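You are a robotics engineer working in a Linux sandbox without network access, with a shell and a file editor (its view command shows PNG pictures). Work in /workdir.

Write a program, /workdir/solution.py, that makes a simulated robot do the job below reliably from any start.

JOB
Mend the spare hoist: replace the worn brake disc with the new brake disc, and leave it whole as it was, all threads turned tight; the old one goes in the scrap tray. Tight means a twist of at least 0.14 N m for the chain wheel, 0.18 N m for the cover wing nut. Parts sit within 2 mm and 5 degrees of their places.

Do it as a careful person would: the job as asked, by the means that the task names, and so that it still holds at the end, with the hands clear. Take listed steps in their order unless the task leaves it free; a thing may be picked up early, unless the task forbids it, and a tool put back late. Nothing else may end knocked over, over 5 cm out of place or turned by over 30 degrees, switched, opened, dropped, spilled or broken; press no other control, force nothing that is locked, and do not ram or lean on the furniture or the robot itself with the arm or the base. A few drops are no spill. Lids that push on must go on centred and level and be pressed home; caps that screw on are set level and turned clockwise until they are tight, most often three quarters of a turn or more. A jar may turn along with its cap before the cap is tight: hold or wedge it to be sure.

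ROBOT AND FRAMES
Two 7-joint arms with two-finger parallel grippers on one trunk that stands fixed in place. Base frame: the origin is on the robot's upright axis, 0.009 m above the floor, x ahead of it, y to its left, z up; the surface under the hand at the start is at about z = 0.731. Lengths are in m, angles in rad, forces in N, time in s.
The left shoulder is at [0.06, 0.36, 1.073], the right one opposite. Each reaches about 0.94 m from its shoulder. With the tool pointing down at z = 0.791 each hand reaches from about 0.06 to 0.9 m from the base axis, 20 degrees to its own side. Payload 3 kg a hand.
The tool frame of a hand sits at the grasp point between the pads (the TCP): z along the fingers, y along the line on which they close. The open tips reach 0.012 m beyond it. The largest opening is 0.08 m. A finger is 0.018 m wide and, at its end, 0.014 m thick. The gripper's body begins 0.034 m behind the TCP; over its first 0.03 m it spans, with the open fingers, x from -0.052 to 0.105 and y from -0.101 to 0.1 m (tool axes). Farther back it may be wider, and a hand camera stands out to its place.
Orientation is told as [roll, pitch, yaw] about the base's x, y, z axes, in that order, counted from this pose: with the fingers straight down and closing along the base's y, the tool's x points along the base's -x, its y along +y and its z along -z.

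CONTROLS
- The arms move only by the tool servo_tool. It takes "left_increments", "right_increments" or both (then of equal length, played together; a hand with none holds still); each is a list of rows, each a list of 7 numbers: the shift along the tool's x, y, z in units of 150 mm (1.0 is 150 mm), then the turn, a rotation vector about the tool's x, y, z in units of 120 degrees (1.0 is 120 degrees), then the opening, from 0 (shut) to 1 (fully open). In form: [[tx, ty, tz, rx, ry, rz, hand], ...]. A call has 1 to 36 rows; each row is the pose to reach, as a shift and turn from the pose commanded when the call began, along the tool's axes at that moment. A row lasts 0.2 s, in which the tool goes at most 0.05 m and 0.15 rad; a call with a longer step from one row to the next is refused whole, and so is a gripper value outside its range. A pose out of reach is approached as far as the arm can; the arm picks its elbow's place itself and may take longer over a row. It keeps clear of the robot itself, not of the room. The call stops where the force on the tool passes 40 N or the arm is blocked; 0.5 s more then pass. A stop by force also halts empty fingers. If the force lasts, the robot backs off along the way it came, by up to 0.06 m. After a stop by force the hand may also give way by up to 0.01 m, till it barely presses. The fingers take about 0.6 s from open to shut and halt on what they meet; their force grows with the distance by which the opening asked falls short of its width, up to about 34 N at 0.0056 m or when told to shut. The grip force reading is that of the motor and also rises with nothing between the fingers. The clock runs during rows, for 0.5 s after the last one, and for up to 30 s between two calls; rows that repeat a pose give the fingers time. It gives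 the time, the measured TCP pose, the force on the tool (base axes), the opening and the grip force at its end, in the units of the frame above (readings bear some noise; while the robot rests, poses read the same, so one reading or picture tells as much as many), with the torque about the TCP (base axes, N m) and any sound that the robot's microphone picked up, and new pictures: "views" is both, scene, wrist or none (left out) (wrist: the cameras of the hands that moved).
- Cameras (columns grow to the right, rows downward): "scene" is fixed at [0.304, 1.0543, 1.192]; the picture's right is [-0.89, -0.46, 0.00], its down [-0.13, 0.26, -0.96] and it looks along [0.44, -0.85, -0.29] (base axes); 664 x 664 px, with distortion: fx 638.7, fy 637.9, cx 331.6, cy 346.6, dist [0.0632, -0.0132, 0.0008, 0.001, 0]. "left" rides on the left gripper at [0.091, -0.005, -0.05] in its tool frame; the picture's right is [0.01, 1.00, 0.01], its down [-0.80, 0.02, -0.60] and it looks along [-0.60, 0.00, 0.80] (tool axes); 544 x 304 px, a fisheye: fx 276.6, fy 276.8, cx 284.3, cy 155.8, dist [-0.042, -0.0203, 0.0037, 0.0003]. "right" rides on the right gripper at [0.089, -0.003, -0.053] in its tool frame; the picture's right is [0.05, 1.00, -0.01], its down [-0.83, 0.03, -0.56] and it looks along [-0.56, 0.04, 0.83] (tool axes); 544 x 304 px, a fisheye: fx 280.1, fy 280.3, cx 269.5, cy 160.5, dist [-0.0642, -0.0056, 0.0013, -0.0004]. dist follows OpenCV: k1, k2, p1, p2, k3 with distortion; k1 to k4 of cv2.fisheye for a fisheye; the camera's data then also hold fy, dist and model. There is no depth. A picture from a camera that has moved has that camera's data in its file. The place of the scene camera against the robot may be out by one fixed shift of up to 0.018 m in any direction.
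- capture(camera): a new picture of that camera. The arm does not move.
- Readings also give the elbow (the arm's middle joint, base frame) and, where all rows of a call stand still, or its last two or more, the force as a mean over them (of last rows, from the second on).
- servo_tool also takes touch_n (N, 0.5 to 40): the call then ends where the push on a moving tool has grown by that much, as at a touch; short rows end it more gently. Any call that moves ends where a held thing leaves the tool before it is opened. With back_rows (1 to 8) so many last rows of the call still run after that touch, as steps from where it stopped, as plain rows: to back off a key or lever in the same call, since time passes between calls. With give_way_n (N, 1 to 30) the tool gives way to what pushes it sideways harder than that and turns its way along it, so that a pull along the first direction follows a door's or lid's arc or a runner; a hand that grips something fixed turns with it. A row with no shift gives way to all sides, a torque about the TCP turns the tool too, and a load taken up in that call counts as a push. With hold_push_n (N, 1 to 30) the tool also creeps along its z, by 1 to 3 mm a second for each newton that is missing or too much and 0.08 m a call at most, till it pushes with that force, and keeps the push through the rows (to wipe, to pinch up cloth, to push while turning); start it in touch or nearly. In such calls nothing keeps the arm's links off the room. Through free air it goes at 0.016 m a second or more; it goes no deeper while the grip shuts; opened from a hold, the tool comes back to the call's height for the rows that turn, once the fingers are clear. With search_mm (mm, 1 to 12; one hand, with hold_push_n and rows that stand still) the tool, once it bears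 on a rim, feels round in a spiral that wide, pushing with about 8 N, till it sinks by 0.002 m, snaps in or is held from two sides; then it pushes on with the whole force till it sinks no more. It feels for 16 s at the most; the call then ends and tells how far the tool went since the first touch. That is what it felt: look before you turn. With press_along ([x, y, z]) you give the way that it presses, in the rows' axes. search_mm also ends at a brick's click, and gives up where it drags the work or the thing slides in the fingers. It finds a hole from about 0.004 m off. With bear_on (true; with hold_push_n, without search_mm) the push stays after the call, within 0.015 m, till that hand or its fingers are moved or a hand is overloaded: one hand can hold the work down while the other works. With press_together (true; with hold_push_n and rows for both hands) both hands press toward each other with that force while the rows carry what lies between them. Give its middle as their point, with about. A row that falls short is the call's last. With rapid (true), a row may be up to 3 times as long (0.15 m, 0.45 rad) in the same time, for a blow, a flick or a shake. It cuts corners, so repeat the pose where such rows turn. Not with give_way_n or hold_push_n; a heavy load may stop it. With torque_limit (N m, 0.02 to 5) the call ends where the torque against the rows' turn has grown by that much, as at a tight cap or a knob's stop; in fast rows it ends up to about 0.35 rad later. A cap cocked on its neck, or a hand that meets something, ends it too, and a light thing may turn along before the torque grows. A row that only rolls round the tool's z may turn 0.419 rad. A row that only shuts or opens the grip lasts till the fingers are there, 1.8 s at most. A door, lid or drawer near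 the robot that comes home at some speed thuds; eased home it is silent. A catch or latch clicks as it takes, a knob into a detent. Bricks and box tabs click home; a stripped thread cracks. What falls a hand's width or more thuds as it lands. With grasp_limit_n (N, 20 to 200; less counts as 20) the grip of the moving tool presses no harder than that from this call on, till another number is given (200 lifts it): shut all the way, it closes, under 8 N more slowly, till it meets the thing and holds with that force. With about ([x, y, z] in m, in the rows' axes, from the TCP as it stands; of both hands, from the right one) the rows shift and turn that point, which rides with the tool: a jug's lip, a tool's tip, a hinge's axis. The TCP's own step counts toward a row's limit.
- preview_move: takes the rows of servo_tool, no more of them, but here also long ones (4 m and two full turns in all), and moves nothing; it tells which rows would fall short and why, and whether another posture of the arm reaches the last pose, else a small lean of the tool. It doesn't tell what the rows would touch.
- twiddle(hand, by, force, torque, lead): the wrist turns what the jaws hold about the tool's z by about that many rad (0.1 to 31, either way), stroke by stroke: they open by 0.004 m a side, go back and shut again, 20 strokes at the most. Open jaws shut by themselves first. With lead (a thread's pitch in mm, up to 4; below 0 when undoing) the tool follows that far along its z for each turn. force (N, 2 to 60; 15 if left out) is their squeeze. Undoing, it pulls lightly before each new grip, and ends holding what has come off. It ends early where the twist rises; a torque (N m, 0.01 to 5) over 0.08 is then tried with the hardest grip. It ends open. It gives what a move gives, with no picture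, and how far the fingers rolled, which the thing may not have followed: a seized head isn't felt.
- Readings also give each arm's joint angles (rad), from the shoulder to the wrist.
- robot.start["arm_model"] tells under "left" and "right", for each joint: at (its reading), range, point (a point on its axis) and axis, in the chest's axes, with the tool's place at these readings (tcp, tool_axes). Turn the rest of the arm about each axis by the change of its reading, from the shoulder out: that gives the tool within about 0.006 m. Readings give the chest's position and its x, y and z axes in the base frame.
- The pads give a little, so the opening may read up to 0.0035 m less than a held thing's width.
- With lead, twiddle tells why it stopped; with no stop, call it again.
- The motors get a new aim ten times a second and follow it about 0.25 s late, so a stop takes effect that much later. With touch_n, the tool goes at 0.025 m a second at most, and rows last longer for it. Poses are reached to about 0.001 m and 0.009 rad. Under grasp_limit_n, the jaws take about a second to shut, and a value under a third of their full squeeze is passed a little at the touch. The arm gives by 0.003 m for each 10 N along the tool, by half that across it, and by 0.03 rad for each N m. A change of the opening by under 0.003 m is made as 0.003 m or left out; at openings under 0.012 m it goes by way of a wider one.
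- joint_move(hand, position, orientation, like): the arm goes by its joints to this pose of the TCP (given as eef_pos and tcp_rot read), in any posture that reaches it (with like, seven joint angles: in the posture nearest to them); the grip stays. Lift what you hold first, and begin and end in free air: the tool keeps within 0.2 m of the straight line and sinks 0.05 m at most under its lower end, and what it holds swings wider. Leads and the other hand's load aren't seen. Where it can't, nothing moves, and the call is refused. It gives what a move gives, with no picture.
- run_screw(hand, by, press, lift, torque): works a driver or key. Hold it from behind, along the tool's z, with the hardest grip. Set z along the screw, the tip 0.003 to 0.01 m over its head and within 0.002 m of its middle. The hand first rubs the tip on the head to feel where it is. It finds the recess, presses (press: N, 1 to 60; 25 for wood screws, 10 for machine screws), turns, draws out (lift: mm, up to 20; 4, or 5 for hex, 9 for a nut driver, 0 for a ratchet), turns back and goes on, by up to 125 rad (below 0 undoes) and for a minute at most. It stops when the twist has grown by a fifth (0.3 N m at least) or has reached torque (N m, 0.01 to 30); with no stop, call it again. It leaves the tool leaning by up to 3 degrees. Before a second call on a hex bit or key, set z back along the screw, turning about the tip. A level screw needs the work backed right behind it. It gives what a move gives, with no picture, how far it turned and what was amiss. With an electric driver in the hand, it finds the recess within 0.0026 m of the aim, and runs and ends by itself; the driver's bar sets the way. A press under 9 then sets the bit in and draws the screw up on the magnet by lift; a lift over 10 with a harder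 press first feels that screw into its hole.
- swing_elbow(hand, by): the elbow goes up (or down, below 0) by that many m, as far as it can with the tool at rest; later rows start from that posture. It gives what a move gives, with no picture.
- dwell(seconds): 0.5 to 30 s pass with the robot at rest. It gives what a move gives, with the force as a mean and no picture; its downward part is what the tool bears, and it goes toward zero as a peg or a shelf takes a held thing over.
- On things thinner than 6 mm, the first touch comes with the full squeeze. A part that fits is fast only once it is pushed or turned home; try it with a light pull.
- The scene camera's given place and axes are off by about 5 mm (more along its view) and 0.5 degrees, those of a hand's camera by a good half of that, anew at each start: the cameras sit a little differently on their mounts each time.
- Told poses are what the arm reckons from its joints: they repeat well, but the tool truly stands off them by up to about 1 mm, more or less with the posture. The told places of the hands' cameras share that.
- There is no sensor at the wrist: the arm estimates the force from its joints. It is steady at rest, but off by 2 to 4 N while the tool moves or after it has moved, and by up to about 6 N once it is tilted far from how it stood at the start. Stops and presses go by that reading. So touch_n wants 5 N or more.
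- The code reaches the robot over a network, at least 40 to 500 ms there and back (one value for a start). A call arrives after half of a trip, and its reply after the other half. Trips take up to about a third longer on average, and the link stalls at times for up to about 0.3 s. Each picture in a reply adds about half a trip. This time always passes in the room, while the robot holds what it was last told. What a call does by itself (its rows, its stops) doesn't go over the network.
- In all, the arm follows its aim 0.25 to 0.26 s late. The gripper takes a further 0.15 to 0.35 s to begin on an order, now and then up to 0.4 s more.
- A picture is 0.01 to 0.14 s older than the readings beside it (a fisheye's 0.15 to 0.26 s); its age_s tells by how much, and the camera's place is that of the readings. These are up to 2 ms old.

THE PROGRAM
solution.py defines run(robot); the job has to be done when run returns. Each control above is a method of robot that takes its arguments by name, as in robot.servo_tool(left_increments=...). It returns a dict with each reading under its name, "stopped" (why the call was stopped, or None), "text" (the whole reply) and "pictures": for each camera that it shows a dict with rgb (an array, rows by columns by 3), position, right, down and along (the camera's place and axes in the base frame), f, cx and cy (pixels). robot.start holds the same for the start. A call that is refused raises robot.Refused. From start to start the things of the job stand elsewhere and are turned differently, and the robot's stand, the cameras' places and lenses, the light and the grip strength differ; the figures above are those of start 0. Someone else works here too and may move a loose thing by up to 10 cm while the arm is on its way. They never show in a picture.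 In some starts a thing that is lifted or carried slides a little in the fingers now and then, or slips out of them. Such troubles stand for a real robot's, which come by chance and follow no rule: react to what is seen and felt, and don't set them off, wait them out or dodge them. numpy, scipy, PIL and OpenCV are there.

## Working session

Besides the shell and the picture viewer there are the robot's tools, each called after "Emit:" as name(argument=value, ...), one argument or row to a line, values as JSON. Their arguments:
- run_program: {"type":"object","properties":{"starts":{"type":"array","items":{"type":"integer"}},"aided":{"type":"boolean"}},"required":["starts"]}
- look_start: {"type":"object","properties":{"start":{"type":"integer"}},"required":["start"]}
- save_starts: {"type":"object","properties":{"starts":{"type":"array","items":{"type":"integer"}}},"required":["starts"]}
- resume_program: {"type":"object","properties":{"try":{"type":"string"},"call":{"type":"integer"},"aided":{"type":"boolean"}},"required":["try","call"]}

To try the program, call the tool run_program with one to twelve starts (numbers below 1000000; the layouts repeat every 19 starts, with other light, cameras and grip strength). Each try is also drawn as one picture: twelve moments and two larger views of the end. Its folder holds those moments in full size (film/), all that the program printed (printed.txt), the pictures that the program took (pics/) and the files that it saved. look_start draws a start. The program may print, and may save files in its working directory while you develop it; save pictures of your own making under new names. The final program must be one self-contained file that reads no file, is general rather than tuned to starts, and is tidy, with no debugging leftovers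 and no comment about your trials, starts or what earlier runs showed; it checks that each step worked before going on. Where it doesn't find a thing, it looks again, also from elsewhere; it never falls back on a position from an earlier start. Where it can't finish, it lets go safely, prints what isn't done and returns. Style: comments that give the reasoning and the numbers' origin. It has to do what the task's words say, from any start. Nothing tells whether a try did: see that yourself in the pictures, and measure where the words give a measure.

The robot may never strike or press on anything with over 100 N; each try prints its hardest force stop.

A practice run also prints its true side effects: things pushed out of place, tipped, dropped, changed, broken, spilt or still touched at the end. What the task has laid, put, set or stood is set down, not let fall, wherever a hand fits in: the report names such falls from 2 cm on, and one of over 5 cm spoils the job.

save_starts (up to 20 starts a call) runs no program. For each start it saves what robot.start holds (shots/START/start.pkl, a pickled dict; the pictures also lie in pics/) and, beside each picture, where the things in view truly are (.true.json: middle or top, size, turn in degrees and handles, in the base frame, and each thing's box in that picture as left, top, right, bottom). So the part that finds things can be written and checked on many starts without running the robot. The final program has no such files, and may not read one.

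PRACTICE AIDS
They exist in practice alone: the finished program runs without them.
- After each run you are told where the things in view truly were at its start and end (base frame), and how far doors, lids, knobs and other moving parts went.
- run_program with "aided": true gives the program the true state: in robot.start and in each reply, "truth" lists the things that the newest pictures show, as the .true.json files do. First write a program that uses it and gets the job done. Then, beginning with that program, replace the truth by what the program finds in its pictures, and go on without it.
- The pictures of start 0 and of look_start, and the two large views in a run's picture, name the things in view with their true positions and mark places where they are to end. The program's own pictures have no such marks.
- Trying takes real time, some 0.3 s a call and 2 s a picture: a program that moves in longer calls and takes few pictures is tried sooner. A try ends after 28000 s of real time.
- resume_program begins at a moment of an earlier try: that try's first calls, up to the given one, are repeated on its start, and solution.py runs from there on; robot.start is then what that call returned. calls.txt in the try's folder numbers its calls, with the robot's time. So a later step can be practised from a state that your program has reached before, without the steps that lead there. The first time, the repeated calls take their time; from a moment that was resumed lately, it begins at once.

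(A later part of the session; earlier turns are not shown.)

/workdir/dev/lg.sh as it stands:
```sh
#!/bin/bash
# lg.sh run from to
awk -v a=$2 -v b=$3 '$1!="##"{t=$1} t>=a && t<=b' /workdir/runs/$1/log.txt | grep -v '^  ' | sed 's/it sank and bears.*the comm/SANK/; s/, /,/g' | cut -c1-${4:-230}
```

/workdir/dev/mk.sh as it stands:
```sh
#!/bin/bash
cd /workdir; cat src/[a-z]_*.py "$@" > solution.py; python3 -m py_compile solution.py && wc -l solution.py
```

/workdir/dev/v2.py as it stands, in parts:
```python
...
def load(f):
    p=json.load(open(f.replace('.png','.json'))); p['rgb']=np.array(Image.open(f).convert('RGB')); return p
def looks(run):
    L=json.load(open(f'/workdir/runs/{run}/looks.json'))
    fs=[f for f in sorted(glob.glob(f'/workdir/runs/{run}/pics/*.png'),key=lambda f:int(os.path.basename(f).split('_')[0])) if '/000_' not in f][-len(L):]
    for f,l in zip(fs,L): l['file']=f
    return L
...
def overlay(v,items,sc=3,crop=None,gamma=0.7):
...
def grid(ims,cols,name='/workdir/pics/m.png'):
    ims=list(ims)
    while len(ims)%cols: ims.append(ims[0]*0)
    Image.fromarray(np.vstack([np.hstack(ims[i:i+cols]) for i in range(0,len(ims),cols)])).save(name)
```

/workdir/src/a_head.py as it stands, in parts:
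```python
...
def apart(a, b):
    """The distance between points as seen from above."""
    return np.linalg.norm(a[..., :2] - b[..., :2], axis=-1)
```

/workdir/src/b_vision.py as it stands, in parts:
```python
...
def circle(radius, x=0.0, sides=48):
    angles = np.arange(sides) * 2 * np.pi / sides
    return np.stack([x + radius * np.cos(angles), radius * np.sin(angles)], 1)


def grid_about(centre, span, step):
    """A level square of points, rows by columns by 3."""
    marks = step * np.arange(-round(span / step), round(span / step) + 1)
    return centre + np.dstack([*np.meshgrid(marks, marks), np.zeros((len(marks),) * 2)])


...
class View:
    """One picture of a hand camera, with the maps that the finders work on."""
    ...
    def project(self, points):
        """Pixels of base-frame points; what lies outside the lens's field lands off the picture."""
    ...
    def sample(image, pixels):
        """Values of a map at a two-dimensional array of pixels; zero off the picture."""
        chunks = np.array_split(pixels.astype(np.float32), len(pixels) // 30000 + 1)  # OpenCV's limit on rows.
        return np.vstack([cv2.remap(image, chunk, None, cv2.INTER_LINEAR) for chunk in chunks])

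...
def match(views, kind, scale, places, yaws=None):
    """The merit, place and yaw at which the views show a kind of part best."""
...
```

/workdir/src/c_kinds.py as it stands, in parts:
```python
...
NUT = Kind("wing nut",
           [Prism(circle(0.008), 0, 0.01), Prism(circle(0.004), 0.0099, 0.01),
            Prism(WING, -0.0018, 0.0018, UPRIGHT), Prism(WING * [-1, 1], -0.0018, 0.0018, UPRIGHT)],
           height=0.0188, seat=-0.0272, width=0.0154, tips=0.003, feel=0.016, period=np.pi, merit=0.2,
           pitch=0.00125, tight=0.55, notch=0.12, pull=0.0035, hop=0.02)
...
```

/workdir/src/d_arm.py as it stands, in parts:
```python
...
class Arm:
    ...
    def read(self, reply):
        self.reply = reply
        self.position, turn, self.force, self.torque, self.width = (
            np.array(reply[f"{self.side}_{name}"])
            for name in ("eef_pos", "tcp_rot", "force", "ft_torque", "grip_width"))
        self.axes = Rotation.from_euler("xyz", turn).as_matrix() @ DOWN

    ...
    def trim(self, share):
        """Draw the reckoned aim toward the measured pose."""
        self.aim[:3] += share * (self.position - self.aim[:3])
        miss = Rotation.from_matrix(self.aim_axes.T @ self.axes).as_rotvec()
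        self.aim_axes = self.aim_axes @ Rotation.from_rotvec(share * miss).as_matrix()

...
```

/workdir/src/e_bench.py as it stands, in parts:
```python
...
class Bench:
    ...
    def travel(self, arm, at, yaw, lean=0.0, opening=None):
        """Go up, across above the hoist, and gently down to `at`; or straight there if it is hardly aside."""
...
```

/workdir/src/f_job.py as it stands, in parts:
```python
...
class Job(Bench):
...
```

Emit:
run_program(
  starts=[140,141,145,146,137,139,143,124,128,133],
  aided=true,
)

```text
start 140: the program ran to its end; ended at 801 s after 329 calls; force stops 0; side effects: none; picture: runs/040_start140/film.png
truly, at the start (base frame, m): bronze backing ring middle [0.655, 0.084, 0.829], turned -92.0 degrees; ratchet middle [0.655, 0.084, 0.836], turned -92.0 degrees; new brake disc middle [0.529, 0.291, 0.761], turned 62.0 degrees; hoist cover middle [0.655, 0.084, 0.877], turned -92.0 degrees; chain wheel middle [0.655, 0.084, 0.863], turned -92.0 degrees; cover wing nut middle [0.657, 0.146, 0.881], turned 58.0 degrees; cover wing nut middle [0.653, 0.022, 0.881], turned 139.0 degrees; hoist scrap top [0.674, -0.287, 0.745], turned -101.0 degrees; disc rest middle [0.532, 0.287, 0.75], turned -103.0 degrees; hoist leaflet middle [0.875, 0.47, 0.875], turned -78.0 degrees; scrap tray middle [0.674, -0.287, 0.755], turned -101.0 degrees
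truly, at the end (base frame, m): bronze backing ring middle [0.655, 0.084, 0.829], turned -92.0 degrees; ratchet middle [0.655, 0.084, 0.836], turned -92.0 degrees; new brake disc middle [0.529, 0.291, 0.761], turned 62.0 degrees; hoist cover middle [0.655, 0.084, 0.877], turned -92.0 degrees; chain wheel middle [0.655, 0.084, 0.863], turned -92.0 degrees; cover wing nut middle [0.396, 0.174, 0.75], turned 22.0 degrees; cover wing nut middle [0.466, -0.115, 0.75], turned 18.0 degrees; hoist scrap top [0.674, -0.287, 0.745], turned -101.0 degrees; disc rest middle [0.532, 0.287, 0.75], turned -103.0 degrees
The hoist is mended.

start 141: the program ran to its end; ended at 615 s after 312 calls; force stops 0; side effects: none; picture: runs/040_start141/film.png
truly, at the start (base frame, m): bronze backing ring middle [0.704, 0.124, 0.821], turned -88.0 degrees; ratchet middle [0.704, 0.124, 0.828], turned -88.0 degrees; new brake disc middle [0.543, 0.3, 0.753], turned 75.0 degrees; hoist cover middle [0.704, 0.124, 0.869], turned -88.0 degrees; chain wheel middle [0.704, 0.124, 0.855], turned -88.0 degrees; cover wing nut middle [0.702, 0.186, 0.873], turned -88.0 degrees; cover wing nut middle [0.706, 0.062, 0.873], turned -88.0 degrees; worn brake disc middle [0.704, 0.124, 0.835], turned -88.0 degrees; hoist scrap top [0.588, -0.172, 0.737], turned -87.0 degrees; disc rest middle [0.542, 0.298, 0.742], turned -84.0 degrees; scrap tray middle [0.588, -0.172, 0.746], turned -87.0 degrees
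truly, at the end (base frame, m): bronze backing ring middle [0.704, 0.124, 0.821], turned -88.0 degrees; ratchet middle [0.704, 0.124, 0.828], turned -88.0 degrees; new brake disc middle [0.543, 0.3, 0.753], turned 75.0 degrees; hoist cover middle [0.704, 0.124, 0.869], turned -88.0 degrees; chain wheel middle [0.704, 0.124, 0.855], turned -88.0 degrees; cover wing nut middle [0.36, 0.041, 0.743], turned -161.0 degrees; cover wing nut middle [0.414, 0.174, 0.743], turned -178.0 degrees; worn brake disc middle [0.704, 0.124, 0.835], turned -88.0 degrees; hoist scrap top [0.588, -0.172, 0.737], turned -87.0 degrees; disc rest middle [0.542, 0.298, 0.742], turned -84.0 degrees
The hoist is mended.

start 145: the program ran to its end; ended at 654 s after 314 calls; force stops 0; side effects: none; picture: runs/040_start145/film.png
truly, at the start (base frame, m): bronze backing ring middle [0.764, 0.063, 0.833], turned -96.0 degrees; ratchet middle [0.764, 0.063, 0.84], turned -96.0 degrees; new brake disc middle [0.625, 0.246, 0.765], turned 81.0 degrees; hoist cover middle [0.764, 0.063, 0.881], turned -96.0 degrees; chain wheel middle [0.764, 0.063, 0.866], turned -96.0 degrees; cover wing nut middle [0.771, 0.124, 0.884], turned -96.0 degrees; cover wing nut middle [0.758, 0.002, 0.884], turned -96.0 degrees; hoist scrap top [0.642, -0.199, 0.75], turned -147.0 degrees; scrap tray middle [0.642, -0.199, 0.76], turned -147.0 degrees; disc rest middle [0.627, 0.247, 0.754], turned -111.0 degrees
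truly, at the end (base frame, m): bronze backing ring middle [0.764, 0.063, 0.833], turned -96.0 degrees; ratchet middle [0.764, 0.063, 0.84], turned -96.0 degrees; new brake disc middle [0.625, 0.246, 0.765], turned 81.0 degrees; hoist cover middle [0.764, 0.063, 0.881], turned -96.0 degrees; chain wheel middle [0.764, 0.063, 0.866], turned -96.0 degrees; cover wing nut middle [0.485, -0.008, 0.755], turned -171.0 degrees; cover wing nut middle [0.485, 0.133, 0.755], turned 157.0 degrees; hoist scrap top [0.642, -0.199, 0.75], turned -147.0 degrees
The hoist is mended.

start 146: the program ran to its end; ended at 575 s after 285 calls; force stops 0; side effects: none; picture: runs/040_start146/film.png
truly, at the start (base frame, m): bronze backing ring middle [0.672, 0.095, 0.827], turned -88.0 degrees; ratchet middle [0.672, 0.095, 0.834], turned -88.0 degrees; new brake disc middle [0.582, 0.256, 0.757], turned 76.0 degrees; hoist cover middle [0.672, 0.095, 0.876], turned -88.0 degrees; chain wheel middle [0.672, 0.095, 0.862], turned -88.0 degrees; cover wing nut middle [0.67, 0.158, 0.882], turned 28.0 degrees; cover wing nut middle [0.674, 0.032, 0.88], turned -88.0 degrees; worn brake disc middle [0.672, 0.095, 0.841], turned -88.0 degrees; hoist scrap top [0.68, -0.164, 0.742], turned -64.0 degrees; scrap tray middle [0.68, -0.164, 0.752], turned -64.0 degrees; disc rest middle [0.586, 0.253, 0.746], turned -130.0 degrees
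truly, at the end (base frame, m): bronze backing ring middle [0.672, 0.095, 0.827], turned -88.0 degrees; ratchet middle [0.672, 0.095, 0.834], turned -88.0 degrees; new brake disc middle [0.582, 0.256, 0.757], turned 76.0 degrees; hoist cover middle [0.672, 0.095, 0.876], turned -88.0 degrees; chain wheel middle [0.672, 0.095, 0.862], turned -88.0 degrees; cover wing nut middle [0.422, 0.196, 0.747], turned 22.0 degrees; cover wing nut middle [0.482, -0.104, 0.747], turned 21.0 degrees; worn brake disc middle [0.672, 0.095, 0.841], turned -88.0 degrees; hoist scrap top [0.68, -0.164, 0.742], turned -64.0 degrees
The hoist is mended.

start 137: the program ran to its end; ended at 624 s after 307 calls; force stops 0; side effects: none; picture: runs/040_start137/film.png
truly, at the start (base frame, m): bronze backing ring middle [0.761, 0.042, 0.827], turned -83.0 degrees; ratchet middle [0.761, 0.042, 0.834], turned -83.0 degrees; new brake disc middle [0.618, 0.25, 0.76], turned 134.0 degrees; hoist cover middle [0.761, 0.042, 0.875], turned -83.0 degrees; chain wheel middle [0.761, 0.042, 0.861], turned -83.0 degrees; cover wing nut middle [0.754, 0.104, 0.879], turned -83.0 degrees; cover wing nut middle [0.768, -0.02, 0.88], turned 26.0 degrees; hoist scrap top [0.698, -0.167, 0.743], turned -127.0 degrees; disc rest middle [0.619, 0.255, 0.748], turned -60.0 degrees; scrap tray middle [0.698, -0.167, 0.753], turned -127.0 degrees
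truly, at the end (base frame, m): bronze backing ring middle [0.761, 0.042, 0.827], turned -83.0 degrees; ratchet middle [0.761, 0.042, 0.834], turned -83.0 degrees; new brake disc middle [0.618, 0.25, 0.76], turned 134.0 degrees; hoist cover middle [0.761, 0.042, 0.875], turned -83.0 degrees; chain wheel middle [0.761, 0.042, 0.861], turned -83.0 degrees; cover wing nut middle [0.492, 0.122, 0.749], turned -1.0 degrees; cover wing nut middle [0.471, -0.008, 0.749], turned -22.0 degrees; hoist scrap top [0.698, -0.167, 0.743], turned -127.0 degrees
The hoist is mended.

start 139: the program ran to its end; ended at 642 s after 295 calls; force stops 0; side effects: none; picture: runs/040_start139/film.png
truly, at the start (base frame, m): bronze backing ring middle [0.707, -0.065, 0.825], turned -95.0 degrees; ratchet middle [0.707, -0.065, 0.833], turned -95.0 degrees; new brake disc middle [0.604, 0.172, 0.753], turned 56.0 degrees; hoist cover middle [0.707, -0.065, 0.877], turned -95.0 degrees; chain wheel middle [0.707, -0.065, 0.861], turned -95.0 degrees; cover wing nut middle [0.712, 0.0, 0.882], turned -75.0 degrees; cover wing nut middle [0.701, -0.131, 0.88], turned -95.0 degrees; worn brake disc middle [0.707, -0.065, 0.84], turned -95.0 degrees; hoist scrap top [0.68, -0.359, 0.736], turned -73.0 degrees; scrap tray middle [0.68, -0.359, 0.746], turned -73.0 degrees; disc rest middle [0.604, 0.172, 0.741], turned -127.0 degrees
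truly, at the end (base frame, m): bronze backing ring middle [0.707, -0.065, 0.825], turned -95.0 degrees; ratchet middle [0.707, -0.065, 0.833], turned -95.0 degrees; new brake disc middle [0.604, 0.172, 0.753], turned 56.0 degrees; hoist cover middle [0.707, -0.065, 0.877], turned -95.0 degrees; chain wheel middle [0.707, -0.065, 0.861], turned -95.0 degrees; cover wing nut middle [0.487, 0.045, 0.742], turned -21.0 degrees; cover wing nut middle [0.513, -0.167, 0.742], turned -16.0 degrees; worn brake disc middle [0.707, -0.065, 0.84], turned -95.0 degrees; hoist scrap top [0.68, -0.359, 0.736], turned -73.0 degrees
The hoist is mended.

start 143: the program ran to its end; ended at 646 s after 304 calls; force stops 0; side effects: none; picture: runs/040_start143/film.png
truly, at the start (base frame, m): bronze backing ring middle [0.656, 0.036, 0.841], turned -86.0 degrees; ratchet middle [0.656, 0.036, 0.849], turned -86.0 degrees; new brake disc middle [0.585, 0.251, 0.767], turned -128.0 degrees; hoist cover middle [0.656, 0.036, 0.893], turned -86.0 degrees; chain wheel middle [0.656, 0.036, 0.877], turned -86.0 degrees; cover wing nut middle [0.651, 0.101, 0.899], turned -63.0 degrees; cover wing nut middle [0.661, -0.03, 0.898], turned 50.0 degrees; worn brake disc middle [0.656, 0.036, 0.856], turned -86.0 degrees; hoist scrap top [0.702, -0.219, 0.752], turned -76.0 degrees; scrap tray middle [0.702, -0.219, 0.762], turned -76.0 degrees; disc rest middle [0.583, 0.255, 0.756], turned -115.0 degrees
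truly, at the end (base frame, m): bronze backing ring middle [0.656, 0.036, 0.841], turned -86.0 degrees; ratchet middle [0.656, 0.036, 0.849], turned -86.0 degrees; new brake disc middle [0.585, 0.251, 0.767], turned -128.0 degrees; hoist cover middle [0.656, 0.036, 0.893], turned -86.0 degrees; chain wheel middle [0.656, 0.036, 0.877], turned -86.0 degrees; cover wing nut middle [0.445, 0.145, 0.758], turned -158.0 degrees; cover wing nut middle [0.466, -0.164, 0.758], turned -24.0 degrees; worn brake disc middle [0.656, 0.036, 0.856], turned -86.0 degrees; hoist scrap top [0.702, -0.219, 0.752], turned -76.0 degrees
The hoist is mended.

start 124: the program ran to its end; ended at 639 s after 306 calls; force stops 0; side effects: none; picture: runs/040_start124/film.png
truly, at the start (base frame, m): bronze backing ring middle [0.656, 0.035, 0.841], turned -86.0 degrees; ratchet middle [0.656, 0.035, 0.849], turned -86.0 degrees; new brake disc middle [0.585, 0.251, 0.767], turned -128.0 degrees; hoist cover middle [0.656, 0.035, 0.893], turned -86.0 degrees; chain wheel middle [0.656, 0.035, 0.877], turned -86.0 degrees; cover wing nut middle [0.651, 0.101, 0.899], turned -63.0 degrees; cover wing nut middle [0.661, -0.03, 0.898], turned 50.0 degrees; worn brake disc middle [0.656, 0.035, 0.856], turned -86.0 degrees; hoist scrap top [0.702, -0.219, 0.752], turned -76.0 degrees; disc rest middle [0.583, 0.255, 0.756], turned -115.0 degrees; scrap tray middle [0.702, -0.219, 0.762], turned -76.0 degrees
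truly, at the end (base frame, m): bronze backing ring middle [0.656, 0.035, 0.841], turned -86.0 degrees; ratchet middle [0.656, 0.035, 0.849], turned -86.0 degrees; new brake disc middle [0.585, 0.251, 0.767], turned -128.0 degrees; hoist cover middle [0.656, 0.035, 0.893], turned -86.0 degrees; chain wheel middle [0.656, 0.035, 0.877], turned -86.0 degrees; cover wing nut middle [0.446, 0.145, 0.758], turned -158.0 degrees; cover wing nut middle [0.466, -0.165, 0.758], turned -23.0 degrees; worn brake disc middle [0.656, 0.035, 0.856], turned -86.0 degrees; hoist scrap top [0.702, -0.219, 0.752], turned -76.0 degrees
The hoist is mended.

start 128: the program ran to its end; ended at 588 s after 305 calls; force stops 0; side effects: none; picture: runs/040_start128/film.png
truly, at the start (base frame, m): bronze backing ring middle [0.728, 0.089, 0.839], turned -96.0 degrees; ratchet middle [0.728, 0.089, 0.847], turned -97.0 degrees; new brake disc middle [0.798, 0.233, 0.767], turned -127.0 degrees; hoist cover middle [0.728, 0.089, 0.891], turned -96.0 degrees; chain wheel middle [0.728, 0.089, 0.875], turned -96.0 degrees; cover wing nut middle [0.735, 0.154, 0.895], turned -132.0 degrees; cover wing nut middle [0.72, 0.023, 0.897], turned -37.0 degrees; hoist scrap top [0.757, -0.297, 0.751], turned -143.0 degrees; scrap tray middle [0.757, -0.297, 0.761], turned -143.0 degrees
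truly, at the end (base frame, m): bronze backing ring middle [0.728, 0.089, 0.839], turned -96.0 degrees; ratchet middle [0.728, 0.089, 0.847], turned -97.0 degrees; new brake disc middle [0.798, 0.233, 0.767], turned -127.0 degrees; hoist cover middle [0.728, 0.089, 0.891], turned -96.0 degrees; chain wheel middle [0.728, 0.089, 0.875], turned -96.0 degrees; cover wing nut middle [0.538, -0.022, 0.757], turned -161.0 degrees; cover wing nut middle [0.537, -0.112, 0.757], turned -160.0 degrees; hoist scrap top [0.757, -0.297, 0.751], turned -143.0 degrees
The hoist is mended.

start 133: the program ran to its end; ended at 666 s after 314 calls; force stops 0; side effects: none; picture: runs/040_start133/film.png
truly, at the start (base frame, m): bronze backing ring middle [0.732, 0.133, 0.819], turned -85.0 degrees; ratchet middle [0.732, 0.133, 0.826], turned -85.0 degrees; new brake disc middle [0.721, 0.386, 0.75], turned 64.0 degrees; hoist cover middle [0.732, 0.133, 0.868], turned -85.0 degrees; chain wheel middle [0.732, 0.133, 0.853], turned -85.0 degrees; cover wing nut middle [0.726, 0.195, 0.873], turned 176.0 degrees; cover wing nut middle [0.738, 0.071, 0.872], turned -91.0 degrees; worn brake disc middle [0.732, 0.133, 0.833], turned -85.0 degrees; hoist scrap top [0.646, -0.1, 0.735], turned -69.0 degrees; scrap tray middle [0.646, -0.1, 0.745], turned -69.0 degrees
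truly, at the end (base frame, m): bronze backing ring middle [0.732, 0.133, 0.819], turned -85.0 degrees; ratchet middle [0.732, 0.133, 0.826], turned -85.0 degrees; new brake disc middle [0.721, 0.386, 0.75], turned 64.0 degrees; hoist cover middle [0.732, 0.133, 0.868], turned -85.0 degrees; chain wheel middle [0.732, 0.133, 0.853], turned -85.0 degrees; cover wing nut middle [0.522, 0.023, 0.74], turned 19.0 degrees; cover wing nut middle [0.542, 0.332, 0.74], turned 21.0 degrees; worn brake disc middle [0.732, 0.133, 0.833], turned -85.0 degrees; hoist scrap top [0.646, -0.1, 0.735], turned -69.0 degrees
The hoist is mended.
```

```bash
cd /workdir && cat > dev/recs.py <<'EOF'
exec(open('/workdir/dev/v2.py').read())
import re
def recs():
    out=[]
    for d in sorted(glob.glob('/workdir/runs/040_*')):
        run=d.split('/')[-1]; J=json.load(open(d+'/rec.json')); L=looks(run)
        # true nut places as they stood at each look (the line after the look carries the truth of its picture)
        cur=[np.array(p) for p in J['parts'][:2]]; at={}; k=-1; first=J['rec'][0]['ks'][0]
        for l in open(d+'/log.txt'):
            if l.startswith('## look'): k=int(l.split()[2])
            elif k>=first-1:
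                for m in re.finditer(r"\('nut', (\S+), (\S+), (\S+),",l):
                    p=np.array([float(x) for x in m.groups()]); i=np.argmin([apart(p,c) for c in cur])
                    if apart(p,cur[i])>0.004: cur[i]=np.r_[p[:2],J['table']]
            if l.startswith('## look'): at[k]=list(cur)
        for n,r in enumerate(J['rec']):
            i=n//4
            out.append(dict(run=run,kind=r['kind'],views=[View(load(L[k]['file']),np.array(L[k]['mount'])) for k in r['ks']],about=np.array(r['about']),nut=at[r['ks'][-1]][i],nut0=at[r['ks'][0]][i],twin=at[r['ks'][-1]][1-i],scale=J['scale'],table=J['table'],dome=np.array(J['dome']),rest=np.array(J['parts'][-1]),tray=np.array(J['tray'])))
    return out
EOF
cat > dev/t22.py <<'EOF'
exec(open('/workdir/dev/recs.py').read())
R=recs()
def clutter(v,places,radius,n,sat,lo):
    ring=np.c_[circle(radius,sides=n),np.full(n,0.008)]
    xx,_,yy=np.moveaxis(v.sample(v.slopes,v.project(places[:,None]+ring)),-1,0)
    g=np.sqrt(np.maximum(xx+yy,0))
    return (g/(g+sat)) if lo is None else np.clip((g-lo)/sat,0,1)
def speck(views,P,ri,ro,sat,lo,w,comb):
    s=[clutter(v,P,ri,16,sat,lo).mean(1)-w*clutter(v,P,ro,32,sat,lo).mean(1) for v in views]
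    return comb(s,0)
for par in [(0.006,0.028,0.03,None,1,np.mean),(0.006,0.028,0.04,0.01,1,np.mean),(0.006,0.028,0.04,0.01,1,np.median),(0.006,0.028,0.04,0.01,1,np.min),(0.007,0.022,0.04,0.01,1,np.mean),(0.007,0.022,0.025,0.01,1,np.mean),(0.007,0.016,0.04,0.01,1,np.mean)]:
    T=[];F=[];C=[];CF=[]
    for r in R:
        if r['kind']=='high':
            P=grid_about(np.r_[r['about'][:2],r['table']],0.16,0.003).reshape(-1,3)
            P=P[(apart(P,r['dome'])>0.1)&(apart(P,r['twin'])>0.03)]
            s=speck(r['views'],P,*par); d=apart(P,r['nut']); T.append(s[d<0.008].max()); F.append(s[d>0.025].max())
        elif apart(r['nut'],r['nut0'])<0.001:
            P=grid_about(r['about'],0.025,0.002).reshape(-1,3); d=apart(P,r['nut']); P=P[apart(P,r['twin'])>0.03]; d=apart(P,r['nut'])
            if not len(P): continue
            s=speck(r['views'],P,*par)
            if d.min()<0.003: C.append(s[d<0.003].max())
            elif d.min()>0.02: CF.append(s.max())
    T,F=np.array(T),np.array(F)
    print(par[:-1],par[-1].__name__,'high true',np.percentile(T,[0,10,50]),'false',np.percentile(F,[50,90,100]),'wins',(T>F).mean(),'| close',np.percentile(C,[0,50]),np.percentile(CF,[50,100]))
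EOF
OMP_NUM_THREADS=1 timeout 570 python3 dev/t22.py
```

```text
(0.006, 0.028, 0.03, None, 1) mean high true [0.31 0.43 0.58] false [0.4  0.48 0.5 ] wins 0.95 | close [0.24 0.51] [0.15 0.28]
(0.006, 0.028, 0.04, 0.01, 1) mean high true [0.51 0.67 0.86] false [0.63 0.75 0.81] wins 0.925 | close [0.35 0.75] [0.21 0.43]
(0.006, 0.028, 0.04, 0.01, 1) median high true [0.44 0.68 0.9 ] false [0.69 0.78 0.82] wins 0.9 | close [0.35 0.75] [0.21 0.43]
(0.006, 0.028, 0.04, 0.01, 1) min high true [0.37 0.57 0.8 ] false [0.57 0.72 0.77] wins 0.875 | close [0.34 0.69] [0.09 0.42]
(0.007, 0.022, 0.04, 0.01, 1) mean high true [0.43 0.59 0.78] false [0.53 0.65 0.74] wins 0.9 | close [0.4  0.68] [0.23 0.45]
(0.007, 0.022, 0.025, 0.01, 1) mean high true [0.34 0.47 0.76] false [0.52 0.64 0.75] wins 0.825 | close [0.33 0.68] [0.25 0.47]
(0.007, 0.016, 0.04, 0.01, 1) mean high true [0.31 0.36 0.54] false [0.45 0.56 0.67] wins 0.725 | close [0.29 0.44] [0.23 0.41]
```

```bash
cd /workdir && cat > dev/t23.py <<'EOF'
exec(open('/workdir/dev/t22.py').read().split('for par in')[0])
par=(0.006,0.028,0.03,None,1,np.mean); res=[]
def crop(v,p,sc=2,n=200):
    im=overlay(v,[],sc=sc); c=(v.project(p[None]+[0,0,0.008])[0]+0.5)*sc
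    im=cv2.getRectSubPix(im,(n,n),(float(c[0]),float(c[1]))); cv2.circle(im,(n//2,n//2),2,(0,255,255),-1); return im
for r in R:
    if r['kind']=='high':
        P=grid_about(np.r_[r['about'][:2],r['table']],0.16,0.003).reshape(-1,3)
        P=P[(apart(P,r['dome'])>0.1)&(apart(P,r['twin'])>0.03)]
        s=speck(r['views'],P,*par); d=apart(P,r['nut']); f=np.where(d>0.025,s,-1).argmax()
        res.append((s[f],s[d<0.008].max(),crop(r['views'][0],P[f]),[crop(v,r['nut']) for v in r['views']]))
res.sort(key=lambda x:-x[0]); a=[x[2] for x in res[:32:2]]; print([round(float(x[0]),2) for x in res[:32:2]])
res.sort(key=lambda x:x[1]); print([round(float(x[1]),2) for x in res[:3]])
grid(a+res[0][3]+res[1][3]+res[2][3][:2],8)
EOF
OMP_NUM_THREADS=1 timeout 570 python3 dev/t23.py
```

```text
[0.5, 0.48, 0.48, 0.47, 0.46, 0.46, 0.44, 0.43, 0.42, 0.41, 0.4, 0.39, 0.38, 0.38, 0.37, 0.32]
[0.31, 0.33, 0.35]
```

View /workdir/pics/m.png

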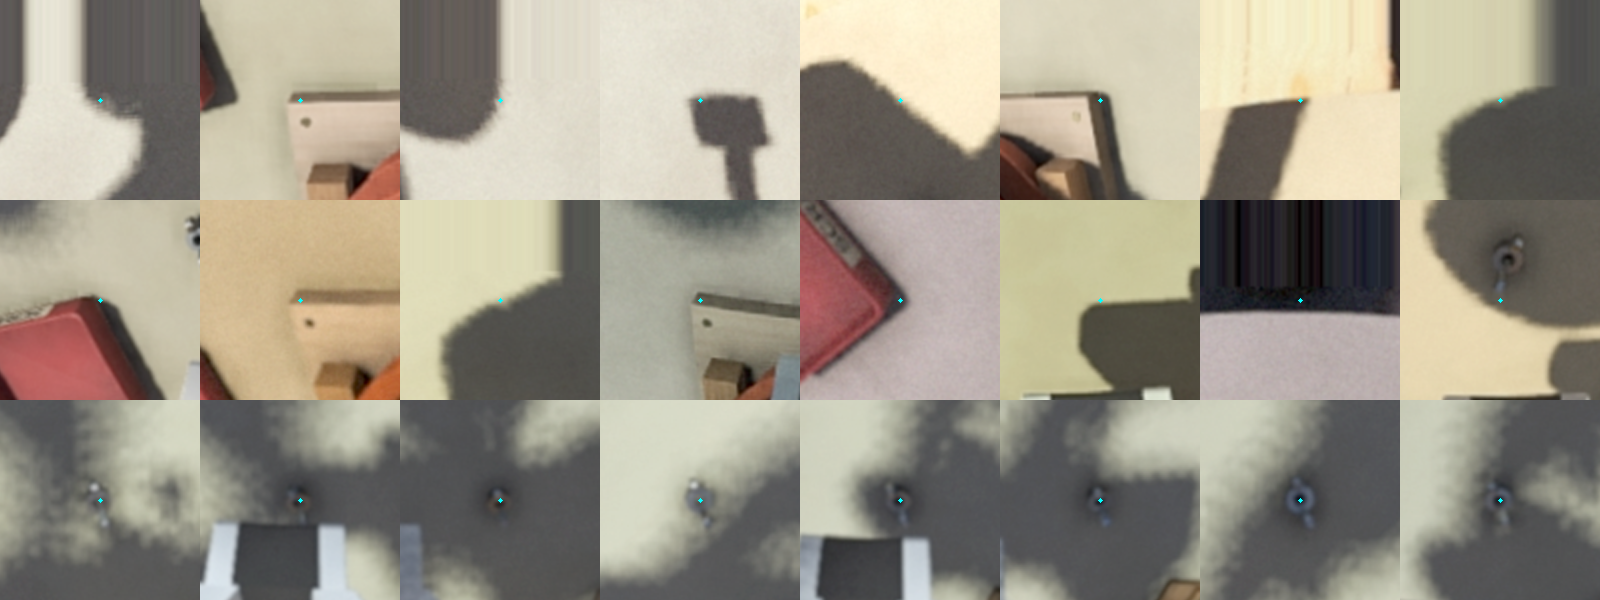

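```bash
cd /workdir && cat > dev/t24.py <<'EOF'
exec(open('/workdir/dev/recs.py').read())
from multiprocessing import Pool
R=recs()
def ev(i):
    r=R[i]
    if r['kind']=='high':
        P=grid_about(np.r_[r['about'][:2],r['table']],0.16,0.002).reshape(-1,3)
        P=P[(apart(P,r['dome'])>0.1)&(apart(P,r['twin'])>0.03)]; d=apart(P,r['nut'])
        return 'h',match(r['views'],NUT,r['scale'],P[d<0.008])[0],match(r['views'],NUT,r['scale'],P[d>0.025])[0]
    if apart(r['nut'],r['nut0'])>0.001: return '',0,0
    P=grid_about(r['about'],0.025,0.001).reshape(-1,3); P=P[apart(P,r['twin'])>0.03]; d=apart(P,r['nut'])
    if not len(P): return '',0,0
    return 'c' if d.min()<0.003 else 'f' if d.min()>0.02 else '',match(r['views'],NUT,r['scale'],P)[0],match(r['views'][:1],NUT,r['scale'],P)[0]
X=Pool(2).map(ev,range(len(R)))
for k in 'hcf':
    q=np.array([x[1:] for x in X if x[0]==k]); print(k,len(q),np.percentile(q[:,0],[0,10,50,90,100]),np.percentile(q[:,1],[0,10,50,90,100]),(q[:,0]>q[:,1]).mean())
EOF
OMP_NUM_THREADS=1 timeout 570 python3 dev/t24.py
cat > dev/t25.py <<'EOF'
exec(open('/workdir/dev/recs.py').read())
R=recs()
def ten(v,places,radius,n):
    ring=np.c_[circle(radius,sides=n),np.full(n,0.008)]
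    return v.sample(v.slopes,v.project(places[:,None]+ring))
def speck(views,P,ri,ro,sat,w,norm):
    I=[];O=[]
    for v in views:
        t=ten(v,P,ri,16)
        if norm: t=t/(t[...,:1]+t[...,2:]+sat**2)
        xx,xy,yy=t.mean(1).T
        g=np.maximum((xx+yy)/2-np.hypot((xx-yy)/2,xy),0)
        I.append(2*g if norm else np.sqrt(g)/(np.sqrt(g)+sat))
        t=ten(v,P,ro,48); g=t[...,0]+t[...,2]; O.append(g/(g+sat**2))
    return np.mean(I,0)-w*np.min(O,0).mean(1)
for par in [(0.006,0.028,0.03,0,0),(0.006,0.028,0.03,0,1),(0.006,0.028,0.03,1,1),(0.006,0.028,0.03,2,1),(0.006,0.028,0.02,1,1),(0.006,0.028,0.02,2,1),(0.007,0.024,0.025,1.5,1),(0.0075,0.028,0.025,1.5,1)]:
    T=[];F=[];C=[];CF=[]
    for r in R:
        if r['kind']=='high':
            P=grid_about(np.r_[r['about'][:2],r['table']],0.16,0.003).reshape(-1,3)
            P=P[(apart(P,r['dome'])>0.1)&(apart(P,r['twin'])>0.03)]
            s=speck(r['views'],P,*par); d=apart(P,r['nut']); T.append(s[d<0.008].max()); F.append(s[d>0.025].max())
        elif apart(r['nut'],r['nut0'])<0.001:
            P=grid_about(r['about'],0.025,0.002).reshape(-1,3); d=apart(P,r['nut']); P=P[apart(P,r['twin'])>0.03]; d=apart(P,r['nut'])
            if not len(P): continue
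            s=speck(r['views'],P,*par)
            if d.min()<0.003: C.append(s[d<0.003].max())
            elif d.min()>0.02: CF.append(s.max())
    T,F=np.array(T),np.array(F)
    print(par,'high true',np.percentile(T,[0,10,50]),'false',np.percentile(F,[50,90,100]),'wins',(T>F).mean(),'| close',np.percentile(C,[0,50]),np.percentile(CF,[50,100]))
EOF
OMP_NUM_THREADS=1 timeout 570 python3 dev/t25.py
```

```text
h 40 [0.09 0.13 0.22 0.28 0.32] [0.07 0.08 0.11 0.16 0.2 ] 1.0
c 18 [0.16 0.21 0.29 0.36 0.39] [0.19 0.23 0.31 0.38 0.41] 0.2222222222222222
f 20 [0.02 0.03 0.05 0.07 0.08] [0.04 0.06 0.09 0.13 0.16] 0.0
(0.006, 0.028, 0.03, 0, 0) high true [0.7  0.71 0.83] false [0.76 0.82 0.86] wins 0.875 | close [0.62 0.77] [0.41 0.55]
(0.006, 0.028, 0.03, 0, 1) high true [0.67 0.73 0.82] false [0.66 0.8  0.84] wins 0.95 | close [0.58 0.74] [0.2  0.52]
(0.006, 0.028, 0.03, 1, 1) high true [0.42 0.58 0.75] false [0.42 0.5  0.6 ] wins 1.0 | close [0.33 0.64] [0.16 0.34]
(0.006, 0.028, 0.03, 2, 1) high true [0.12 0.42 0.71] false [0.33 0.39 0.53] wins 0.95 | close [0.04 0.58] [0.09 0.26]
(0.006, 0.028, 0.02, 1, 1) high true [0.32 0.53 0.76] false [0.43 0.49 0.57] wins 0.975 | close [0.26 0.65] [0.19 0.4 ]
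(0.006, 0.028, 0.02, 2, 1) high true [-0.13  0.26  0.7 ] false [0.33 0.43 0.48] wins 0.85 | close [-0.18  0.53] [0.04 0.29]
(0.007, 0.024, 0.025, 1.5, 1) high true [0.15 0.32 0.64] false [0.35 0.41 0.44] wins 0.875 | close [0.12 0.52] [0.11 0.3 ]
(0.0075, 0.028, 0.025, 1.5, 1) high true [0.22 0.43 0.68] false [0.34 0.41 0.47] wins 0.925 | close [0.12 0.56] [0.1  0.34]
```

```bash
cd /workdir && dev/lg.sh 039_start143 748 770 250; python3 - <<'EOF'
import glob,re,collections
res=[]
for d in sorted(glob.glob('/workdir/runs/03[4-9]_*')):
    L=[l for l in open(d+'/log.txt') if ' p=' in l]
    for a,b in zip(L,L[1:]):
        if '/unwind ' in b:
            ja,jb=(eval(re.search(r'j=(\[.*?\])',x)[1]) for x in (a,b))
            if abs(ja[0])>0.6: res.append((b.split()[1],ja[0],jb[0],int(b.split()[0])-int(a.split()[0])))
print(len(res)); print(sorted(res,key=lambda r:abs(r[1])))
EOF
```

```text
752 L locate/look_closely/travel/creep p=[0.5866,0.2506,0.84] r=[-0.002,0.576,-2.826] F=[0.4,-4.0,-1.1] Tz=0.28 w=0.0794/0 j=[0.0,-1.7,0.2,-1.0]   
753 L take_up/locate/look_closely/look p=[0.5866,0.2507,0.84] r=[-0.002,0.576,-2.826] F=[0.4,-4.0,-1.1] Tz=0.28 w=0.0794/0 j=[0.0,-1.7,0.2,-1.0]   
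## look 24
## match new disc 1 0.6191 [0.5856,0.2508,0.7644] 0.0
## fit new disc [0.5856,0.2509,0.7644,0.007,1.0341]
756 L straddle_disc/feel_top/travel/creep p=[0.5871,0.2513,0.7986] r=[-0.002,0.578,-2.841] F=[2.0,-1.2,0.1] Tz=0.13 w=0.0385/0 j=[0.0,-1.9,0.3,-0.8]   
760 L take_up/straddle_disc/feel_top/touch p=[0.5866,0.2507,0.7858] r=[0.0,0.576,-2.841] F=[1.4,-1.1,0.7] Tz=0.08 w=0.0385/0 j=[0.0,-2.0,0.3,-0.8] the force on the tool passed its limit at 40 N (the readings  
761 L take_up/straddle_disc/feel_top/touch p=[0.5866,0.2507,0.7858] r=[-0.002,0.576,-2.841] F=[1.5,-2.1,0.3] Tz=0.16 w=0.0385/0 j=[0.0,-2.0,0.3,-0.8] TOUCH  
## feel new disc -0.5 entry 0.0
762 L lay_on/take_up/straddle_disc/open_to p=[0.5867,0.2511,0.7888] r=[-0.002,0.576,-2.841] F=[1.1,-1.8,0.0] Tz=0.15 w=0.0612/0 j=[0.0,-2.0,0.3,-0.8]   
765 L lay_on/take_up/straddle_disc p=[0.5863,0.2516,0.7797] r=[-0.002,0.578,-2.842] F=[3.0,-3.0,0.8] Tz=0.23 w=0.0612/0 j=[0.0,-2.0,0.3,-0.8]   
767 L lay_on/take_up/shut p=[0.5862,0.2516,0.7799] r=[-0.002,0.576,-2.841] F=[1.9,-2.1,0.2] Tz=0.19 w=0.0542/35 j=[0.0,-2.0,0.3,-0.8]   
63
[('L', -0.7, -0.7, 2), ('R', 0.7, 0.7, 2), ('L', -0.7, -0.7, 2), ('L', -0.7, -0.7, 2), ('L', 0.7, 0.7, 3), ('L', 0.7, 0.7, 3), ('R', 0.7, 0.7, 2), ('L', -0.7, -0.7, 2), ('R', 0.7, 0.7, 2), ('L', -0.7, -0.7, 2), ('R', 0.7, 0.7, 2), ('L', -0.7, -0.7, 2), ('R', 0.8, 0.8, 3), ('R', 0.8, 0.8, 2), ('R', 0.8, 0.8, 3), ('R', 0.8, 0.8, 2), ('R', 0.9, 0.9, 2), ('R', 0.9, 0.9, 3), ('L', -0.9, -0.9, 2), ('L', -0.9, -0.9, 2), ('L', -1.0, -1.0, 3), ('R', 1.0, 1.0, 3), ('R', 1.0, 1.0, 3), ('L', -1.0, -1.0, 3), ('R', 1.1, 1.1, 3), ('R', 1.1, 1.1, 2), ('R', 1.1, 1.1, 3), ('R', 1.1, 1.1, 3), ('R', 1.1, 1.1, 2), ('R', 1.2, 1.2, 3), ('L', -1.2, -1.2, 2), ('L', -1.2, -0.1, 4), ('L', -1.3, -1.3, 2), ('R', 1.3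, 1.3, 3), ('L', 1.3, 1.0, 3), ('L', -1.4, -0.1, 4), ('L', -1.4, -1.4, 3), ('R', 1.4, 0.1, 4), ('L', -1.4, -1.4, 3), ('L', -1.4, -1.2, 3), ('R', 1.5, 0.2, 4), ('R', 1.5, 0.3, 3), ('R', 1.5, 0.3, 4), ('R', 1.5, 0.3, 3), ('L', -1.5, -0.2, 3), ('R', 1.5, 0.2, 4), ('R', 1.5, 0.2, 3), ('L', 1.5, 0.3, 4), ('L', -1.5, -0.1, 3), ('L', -1.5, -0.1, 4), ('L', -1.5, -1.4, 3), ('R', 1.6, 0.3, 4), ('R', 1.6, 1.6, 3), ('R', 1.6, 0.4, 3), ('L', -1.6, -0.3, 3), ('L', -1.6, -0.3, 4), ('R', 1.6, 0.3, 3), ('L', -1.7, -0.2, 3), ('L', -1.7, -1.7, 4), ('L', -1.7, -1.5, 4), ('R', 1.8, 1.2, 3), ('R', 1.8, 1.6, 4), ('R', 1.8, 1.8, 4)]
```

```bash
cd /workdir && cat > dev/wind1.py <<'EOF'


def run(robot):
    job=Job(robot); job.dome=np.array([0.70,0.09,0.95]); job.travel_height=1.01
    arm=job.arms[0]
    print([np.round(j['range'],2).tolist() for j in robot.start['arm_model']['left']['joints']] if 'joints' in robot.start['arm_model']['left'] else robot.start['arm_model']['left'])
    def J(t): print(t,np.round(arm.reply['left_joint angles'],2).tolist(),np.round(arm.reply['left_elbow'],2).tolist(),round(arm.reply['clock']))
    def wind(n):
        for k in range(n):
            for at,yaw,lean in (([0.7,0.09,1.02],-3.1,0.57),([0.45,0.1,1.02],0,0),([0.58,0.25,1.02],-2.8,0.57),([0.7,0.0,1.02],-1,0)):
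                try: job.travel(arm,np.array(at),yaw,lean)
                except Trouble as e: print(e)
        J('wound')
    def jm(pos,like):
        try: arm.read(robot.joint_move(hand='left',position=pos,orientation=[0,0,0],like=like))
        except robot.Refused as e: print('REF',e)
        arm.aim[:5]=*arm.position,0,0; arm.trim(1.0); J('  jm')
    for n in (1,2,3):
        wind(n); job.travel(arm,np.array([0.615,0.36,1.1]),0); J('  at')
        jm([0.45,0.36,1.15],[0,-0.52,0,2.38,0,1.28,0])
    for n in (1,2,3):
        wind(n); job.travel(arm,np.array([0.45,0.36,1.15]),0); J('  at near')
        arm.read(robot.swing_elbow(hand='left',by=0.2)); arm.trim(1.0); J('  swing')
        jm([0.45,0.36,1.15],[0,-0.52,0,2.38,0,1.28,0])
    for n in (1,2,3):
        wind(n); job.travel(arm,np.array([0.75,0.25,1.15]),0); J('  at far')
        arm.read(robot.swing_elbow(hand='left',by=0.2)); arm.trim(1.0); J('  swing')
EOF
dev/mk.sh dev/wind1.py
```

```text
1120 solution.py
```

Emit:
run_program(
  starts=[146],
  aided=true,
)

```text
start 146: the program ran to its end; ended at 527 s after 179 calls; force stops 0; side effects: none; picture: runs/041_start146/film.png
truly, at the start (base frame, m): bronze backing ring middle [0.672, 0.095, 0.827], turned -88.0 degrees; ratchet middle [0.672, 0.095, 0.834], turned -88.0 degrees; new brake disc middle [0.582, 0.256, 0.757], turned 76.0 degrees; hoist cover middle [0.672, 0.095, 0.876], turned -88.0 degrees; chain wheel middle [0.672, 0.095, 0.862], turned -88.0 degrees; cover wing nut middle [0.67, 0.158, 0.882], turned 28.0 degrees; cover wing nut middle [0.674, 0.032, 0.88], turned -88.0 degrees; worn brake disc middle [0.672, 0.095, 0.841], turned -88.0 degrees; hoist scrap top [0.68, -0.164, 0.742], turned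 -64.0 degrees; scrap tray middle [0.68, -0.164, 0.752], turned -64.0 degrees; disc rest middle [0.586, 0.253, 0.746], turned -130.0 degrees
truly, at the end (base frame, m): bronze backing ring middle [0.672, 0.095, 0.827], turned -88.0 degrees; ratchet middle [0.672, 0.095, 0.834], turned -88.0 degrees; new brake disc middle [0.582, 0.256, 0.757], turned 76.0 degrees; hoist cover middle [0.672, 0.095, 0.876], turned -88.0 degrees; chain wheel middle [0.672, 0.095, 0.862], turned -88.0 degrees; cover wing nut middle [0.67, 0.158, 0.882], turned 28.0 degrees; cover wing nut middle [0.674, 0.032, 0.88], turned -88.0 degrees; worn brake disc middle [0.672, 0.095, 0.841], turned -88.0 degrees; hoist scrap top [0.68, -0.164, 0.742], turned -64.0 degrees; hoist leaflet middle [0.85, 0.451, 0.869], turned -68.0 degrees; disc rest middle [0.586, 0.253, 0.746], turned -130.0 degrees
85, 0.9996, -0.0088], [-0.9629, -0.0251, 0.2688], [-0.0265, 0.9996, -0.0019], [-0.0008, 0.0019, 1.0]], 'slides': [False, False, False, False, False, False, False], 'tcp': [0.5139, 0.375, 0.0948], 'tool_axes': [[-1.0, -0.0007, -0.0008], [-0.0007, 1.0, -0.0019], [0.0008, -0.0019, -1.0]]}
wound [0.53, 0.65, -0.03, 1.25, 0.02, 1.24, -0.5] [0.28, 0.23, 1.27] 29
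  at [0.29, -0.0, -0.29, 2.0, -0.0, 1.15, 0.0] [0.14, 0.36, 1.39] 34
  jm [0.0, -0.54, -0.0, 2.4, -0.0, 1.28, 0.0] [-0.03, 0.36, 1.39] 36
wound [0.62, 0.65, -0.15, 1.26, 0.09, 1.23, -0.53] [0.27, 0.22, 1.28] 88
  at [0.41, 0.01, -0.41, 1.98, 0.01, 1.16, 0.0] [0.14, 0.36, 1.39] 94
  jm [0.0, -0.53, -0.0, 2.4, -0.0, 1.28, -0.0] [-0.03, 0.36, 1.39] 96
wound [0.68, 0.67, -0.24, 1.24, 0.16, 1.25, -0.56] [0.27, 0.21, 1.27] 172
  at [0.51, 0.0, -0.51, 1.99, 0.0, 1.15, -0.0] [0.14, 0.36, 1.39] 177
  jm [0.0, -0.53, -0.0, 2.39, -0.0, 1.28, -0.0] [-0.03, 0.36, 1.39] 179
wound [0.56, 0.64, -0.06, 1.26, 0.04, 1.23, -0.51] [0.28, 0.23, 1.28] 205
  at near [0.32, -0.56, -0.27, 2.39, -0.15, 1.3, 0.14] [-0.03, 0.41, 1.38] 210
  swing [0.32, -0.56, -0.27, 2.39, -0.15, 1.3, 0.14] [-0.03, 0.41, 1.38] 211
  jm [0.0, -0.53, -0.0, 2.39, -0.0, 1.28, 0.0] [-0.03, 0.36, 1.39] 212
wound [0.62, 0.65, -0.15, 1.26, 0.1, 1.23, -0.53] [0.28, 0.22, 1.28] 264
  at near [0.41, -0.56, -0.34, 2.38, -0.19, 1.31, 0.17] [-0.02, 0.43, 1.38] 268
  swing [0.18, -0.54, -0.14, 2.39, -0.08, 1.29, 0.07] [-0.03, 0.39, 1.39] 270
  jm [0.02, -0.53, -0.01, 2.39, -0.01, 1.28, 0.0] [-0.03, 0.36, 1.39] 271
wound [0.68, 0.66, -0.24, 1.25, 0.16, 1.25, -0.56] [0.27, 0.21, 1.27] 348
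  at near [0.49, -0.59, -0.41, 2.39, -0.23, 1.31, 0.21] [-0.02, 0.44, 1.38] 353
  swing [0.35, -0.56, -0.29, 2.39, -0.15, 1.29, 0.14] [-0.03, 0.42, 1.38] 354
  jm [0.01, -0.53, -0.01, 2.39, -0.0, 1.28, 0.0] [-0.03, 0.36, 1.39] 356
wound [0.55, 0.65, -0.06, 1.26, 0.04, 1.23, -0.5] [0.28, 0.23, 1.28] 383
  at far [0.35, 0.5, -0.27, 1.19, 0.13, 1.47, 0.1] [0.28, 0.31, 1.31] 388
  swing [0.35, 0.5, -0.27, 1.19, 0.13, 1.47, 0.1] [0.28, 0.31, 1.31] 388
wound [0.69, 0.66, -0.25, 1.26, 0.16, 1.24, -0.56] [0.27, 0.21, 1.27] 440
  at far [0.51, 0.53, -0.51, 1.19, 0.25, 1.48, 0.04] [0.27, 0.29, 1.31] 444
  swing [0.2, 0.48, -0.06, 1.19, 0.03, 1.47, 0.14] [0.28, 0.32, 1.32] 446
wound [0.57, 0.65, -0.08, 1.26, 0.06, 1.23, -0.52] [0.28, 0.23, 1.28] 522
  at far [0.37, 0.5, -0.3, 1.19, 0.14, 1.47, 0.08] [0.27, 0.3, 1.31] 526
  swing [0.37, 0.5, -0.3, 1.19, 0.14, 1.47, 0.08] [0.27, 0.3, 1.31] 527
```

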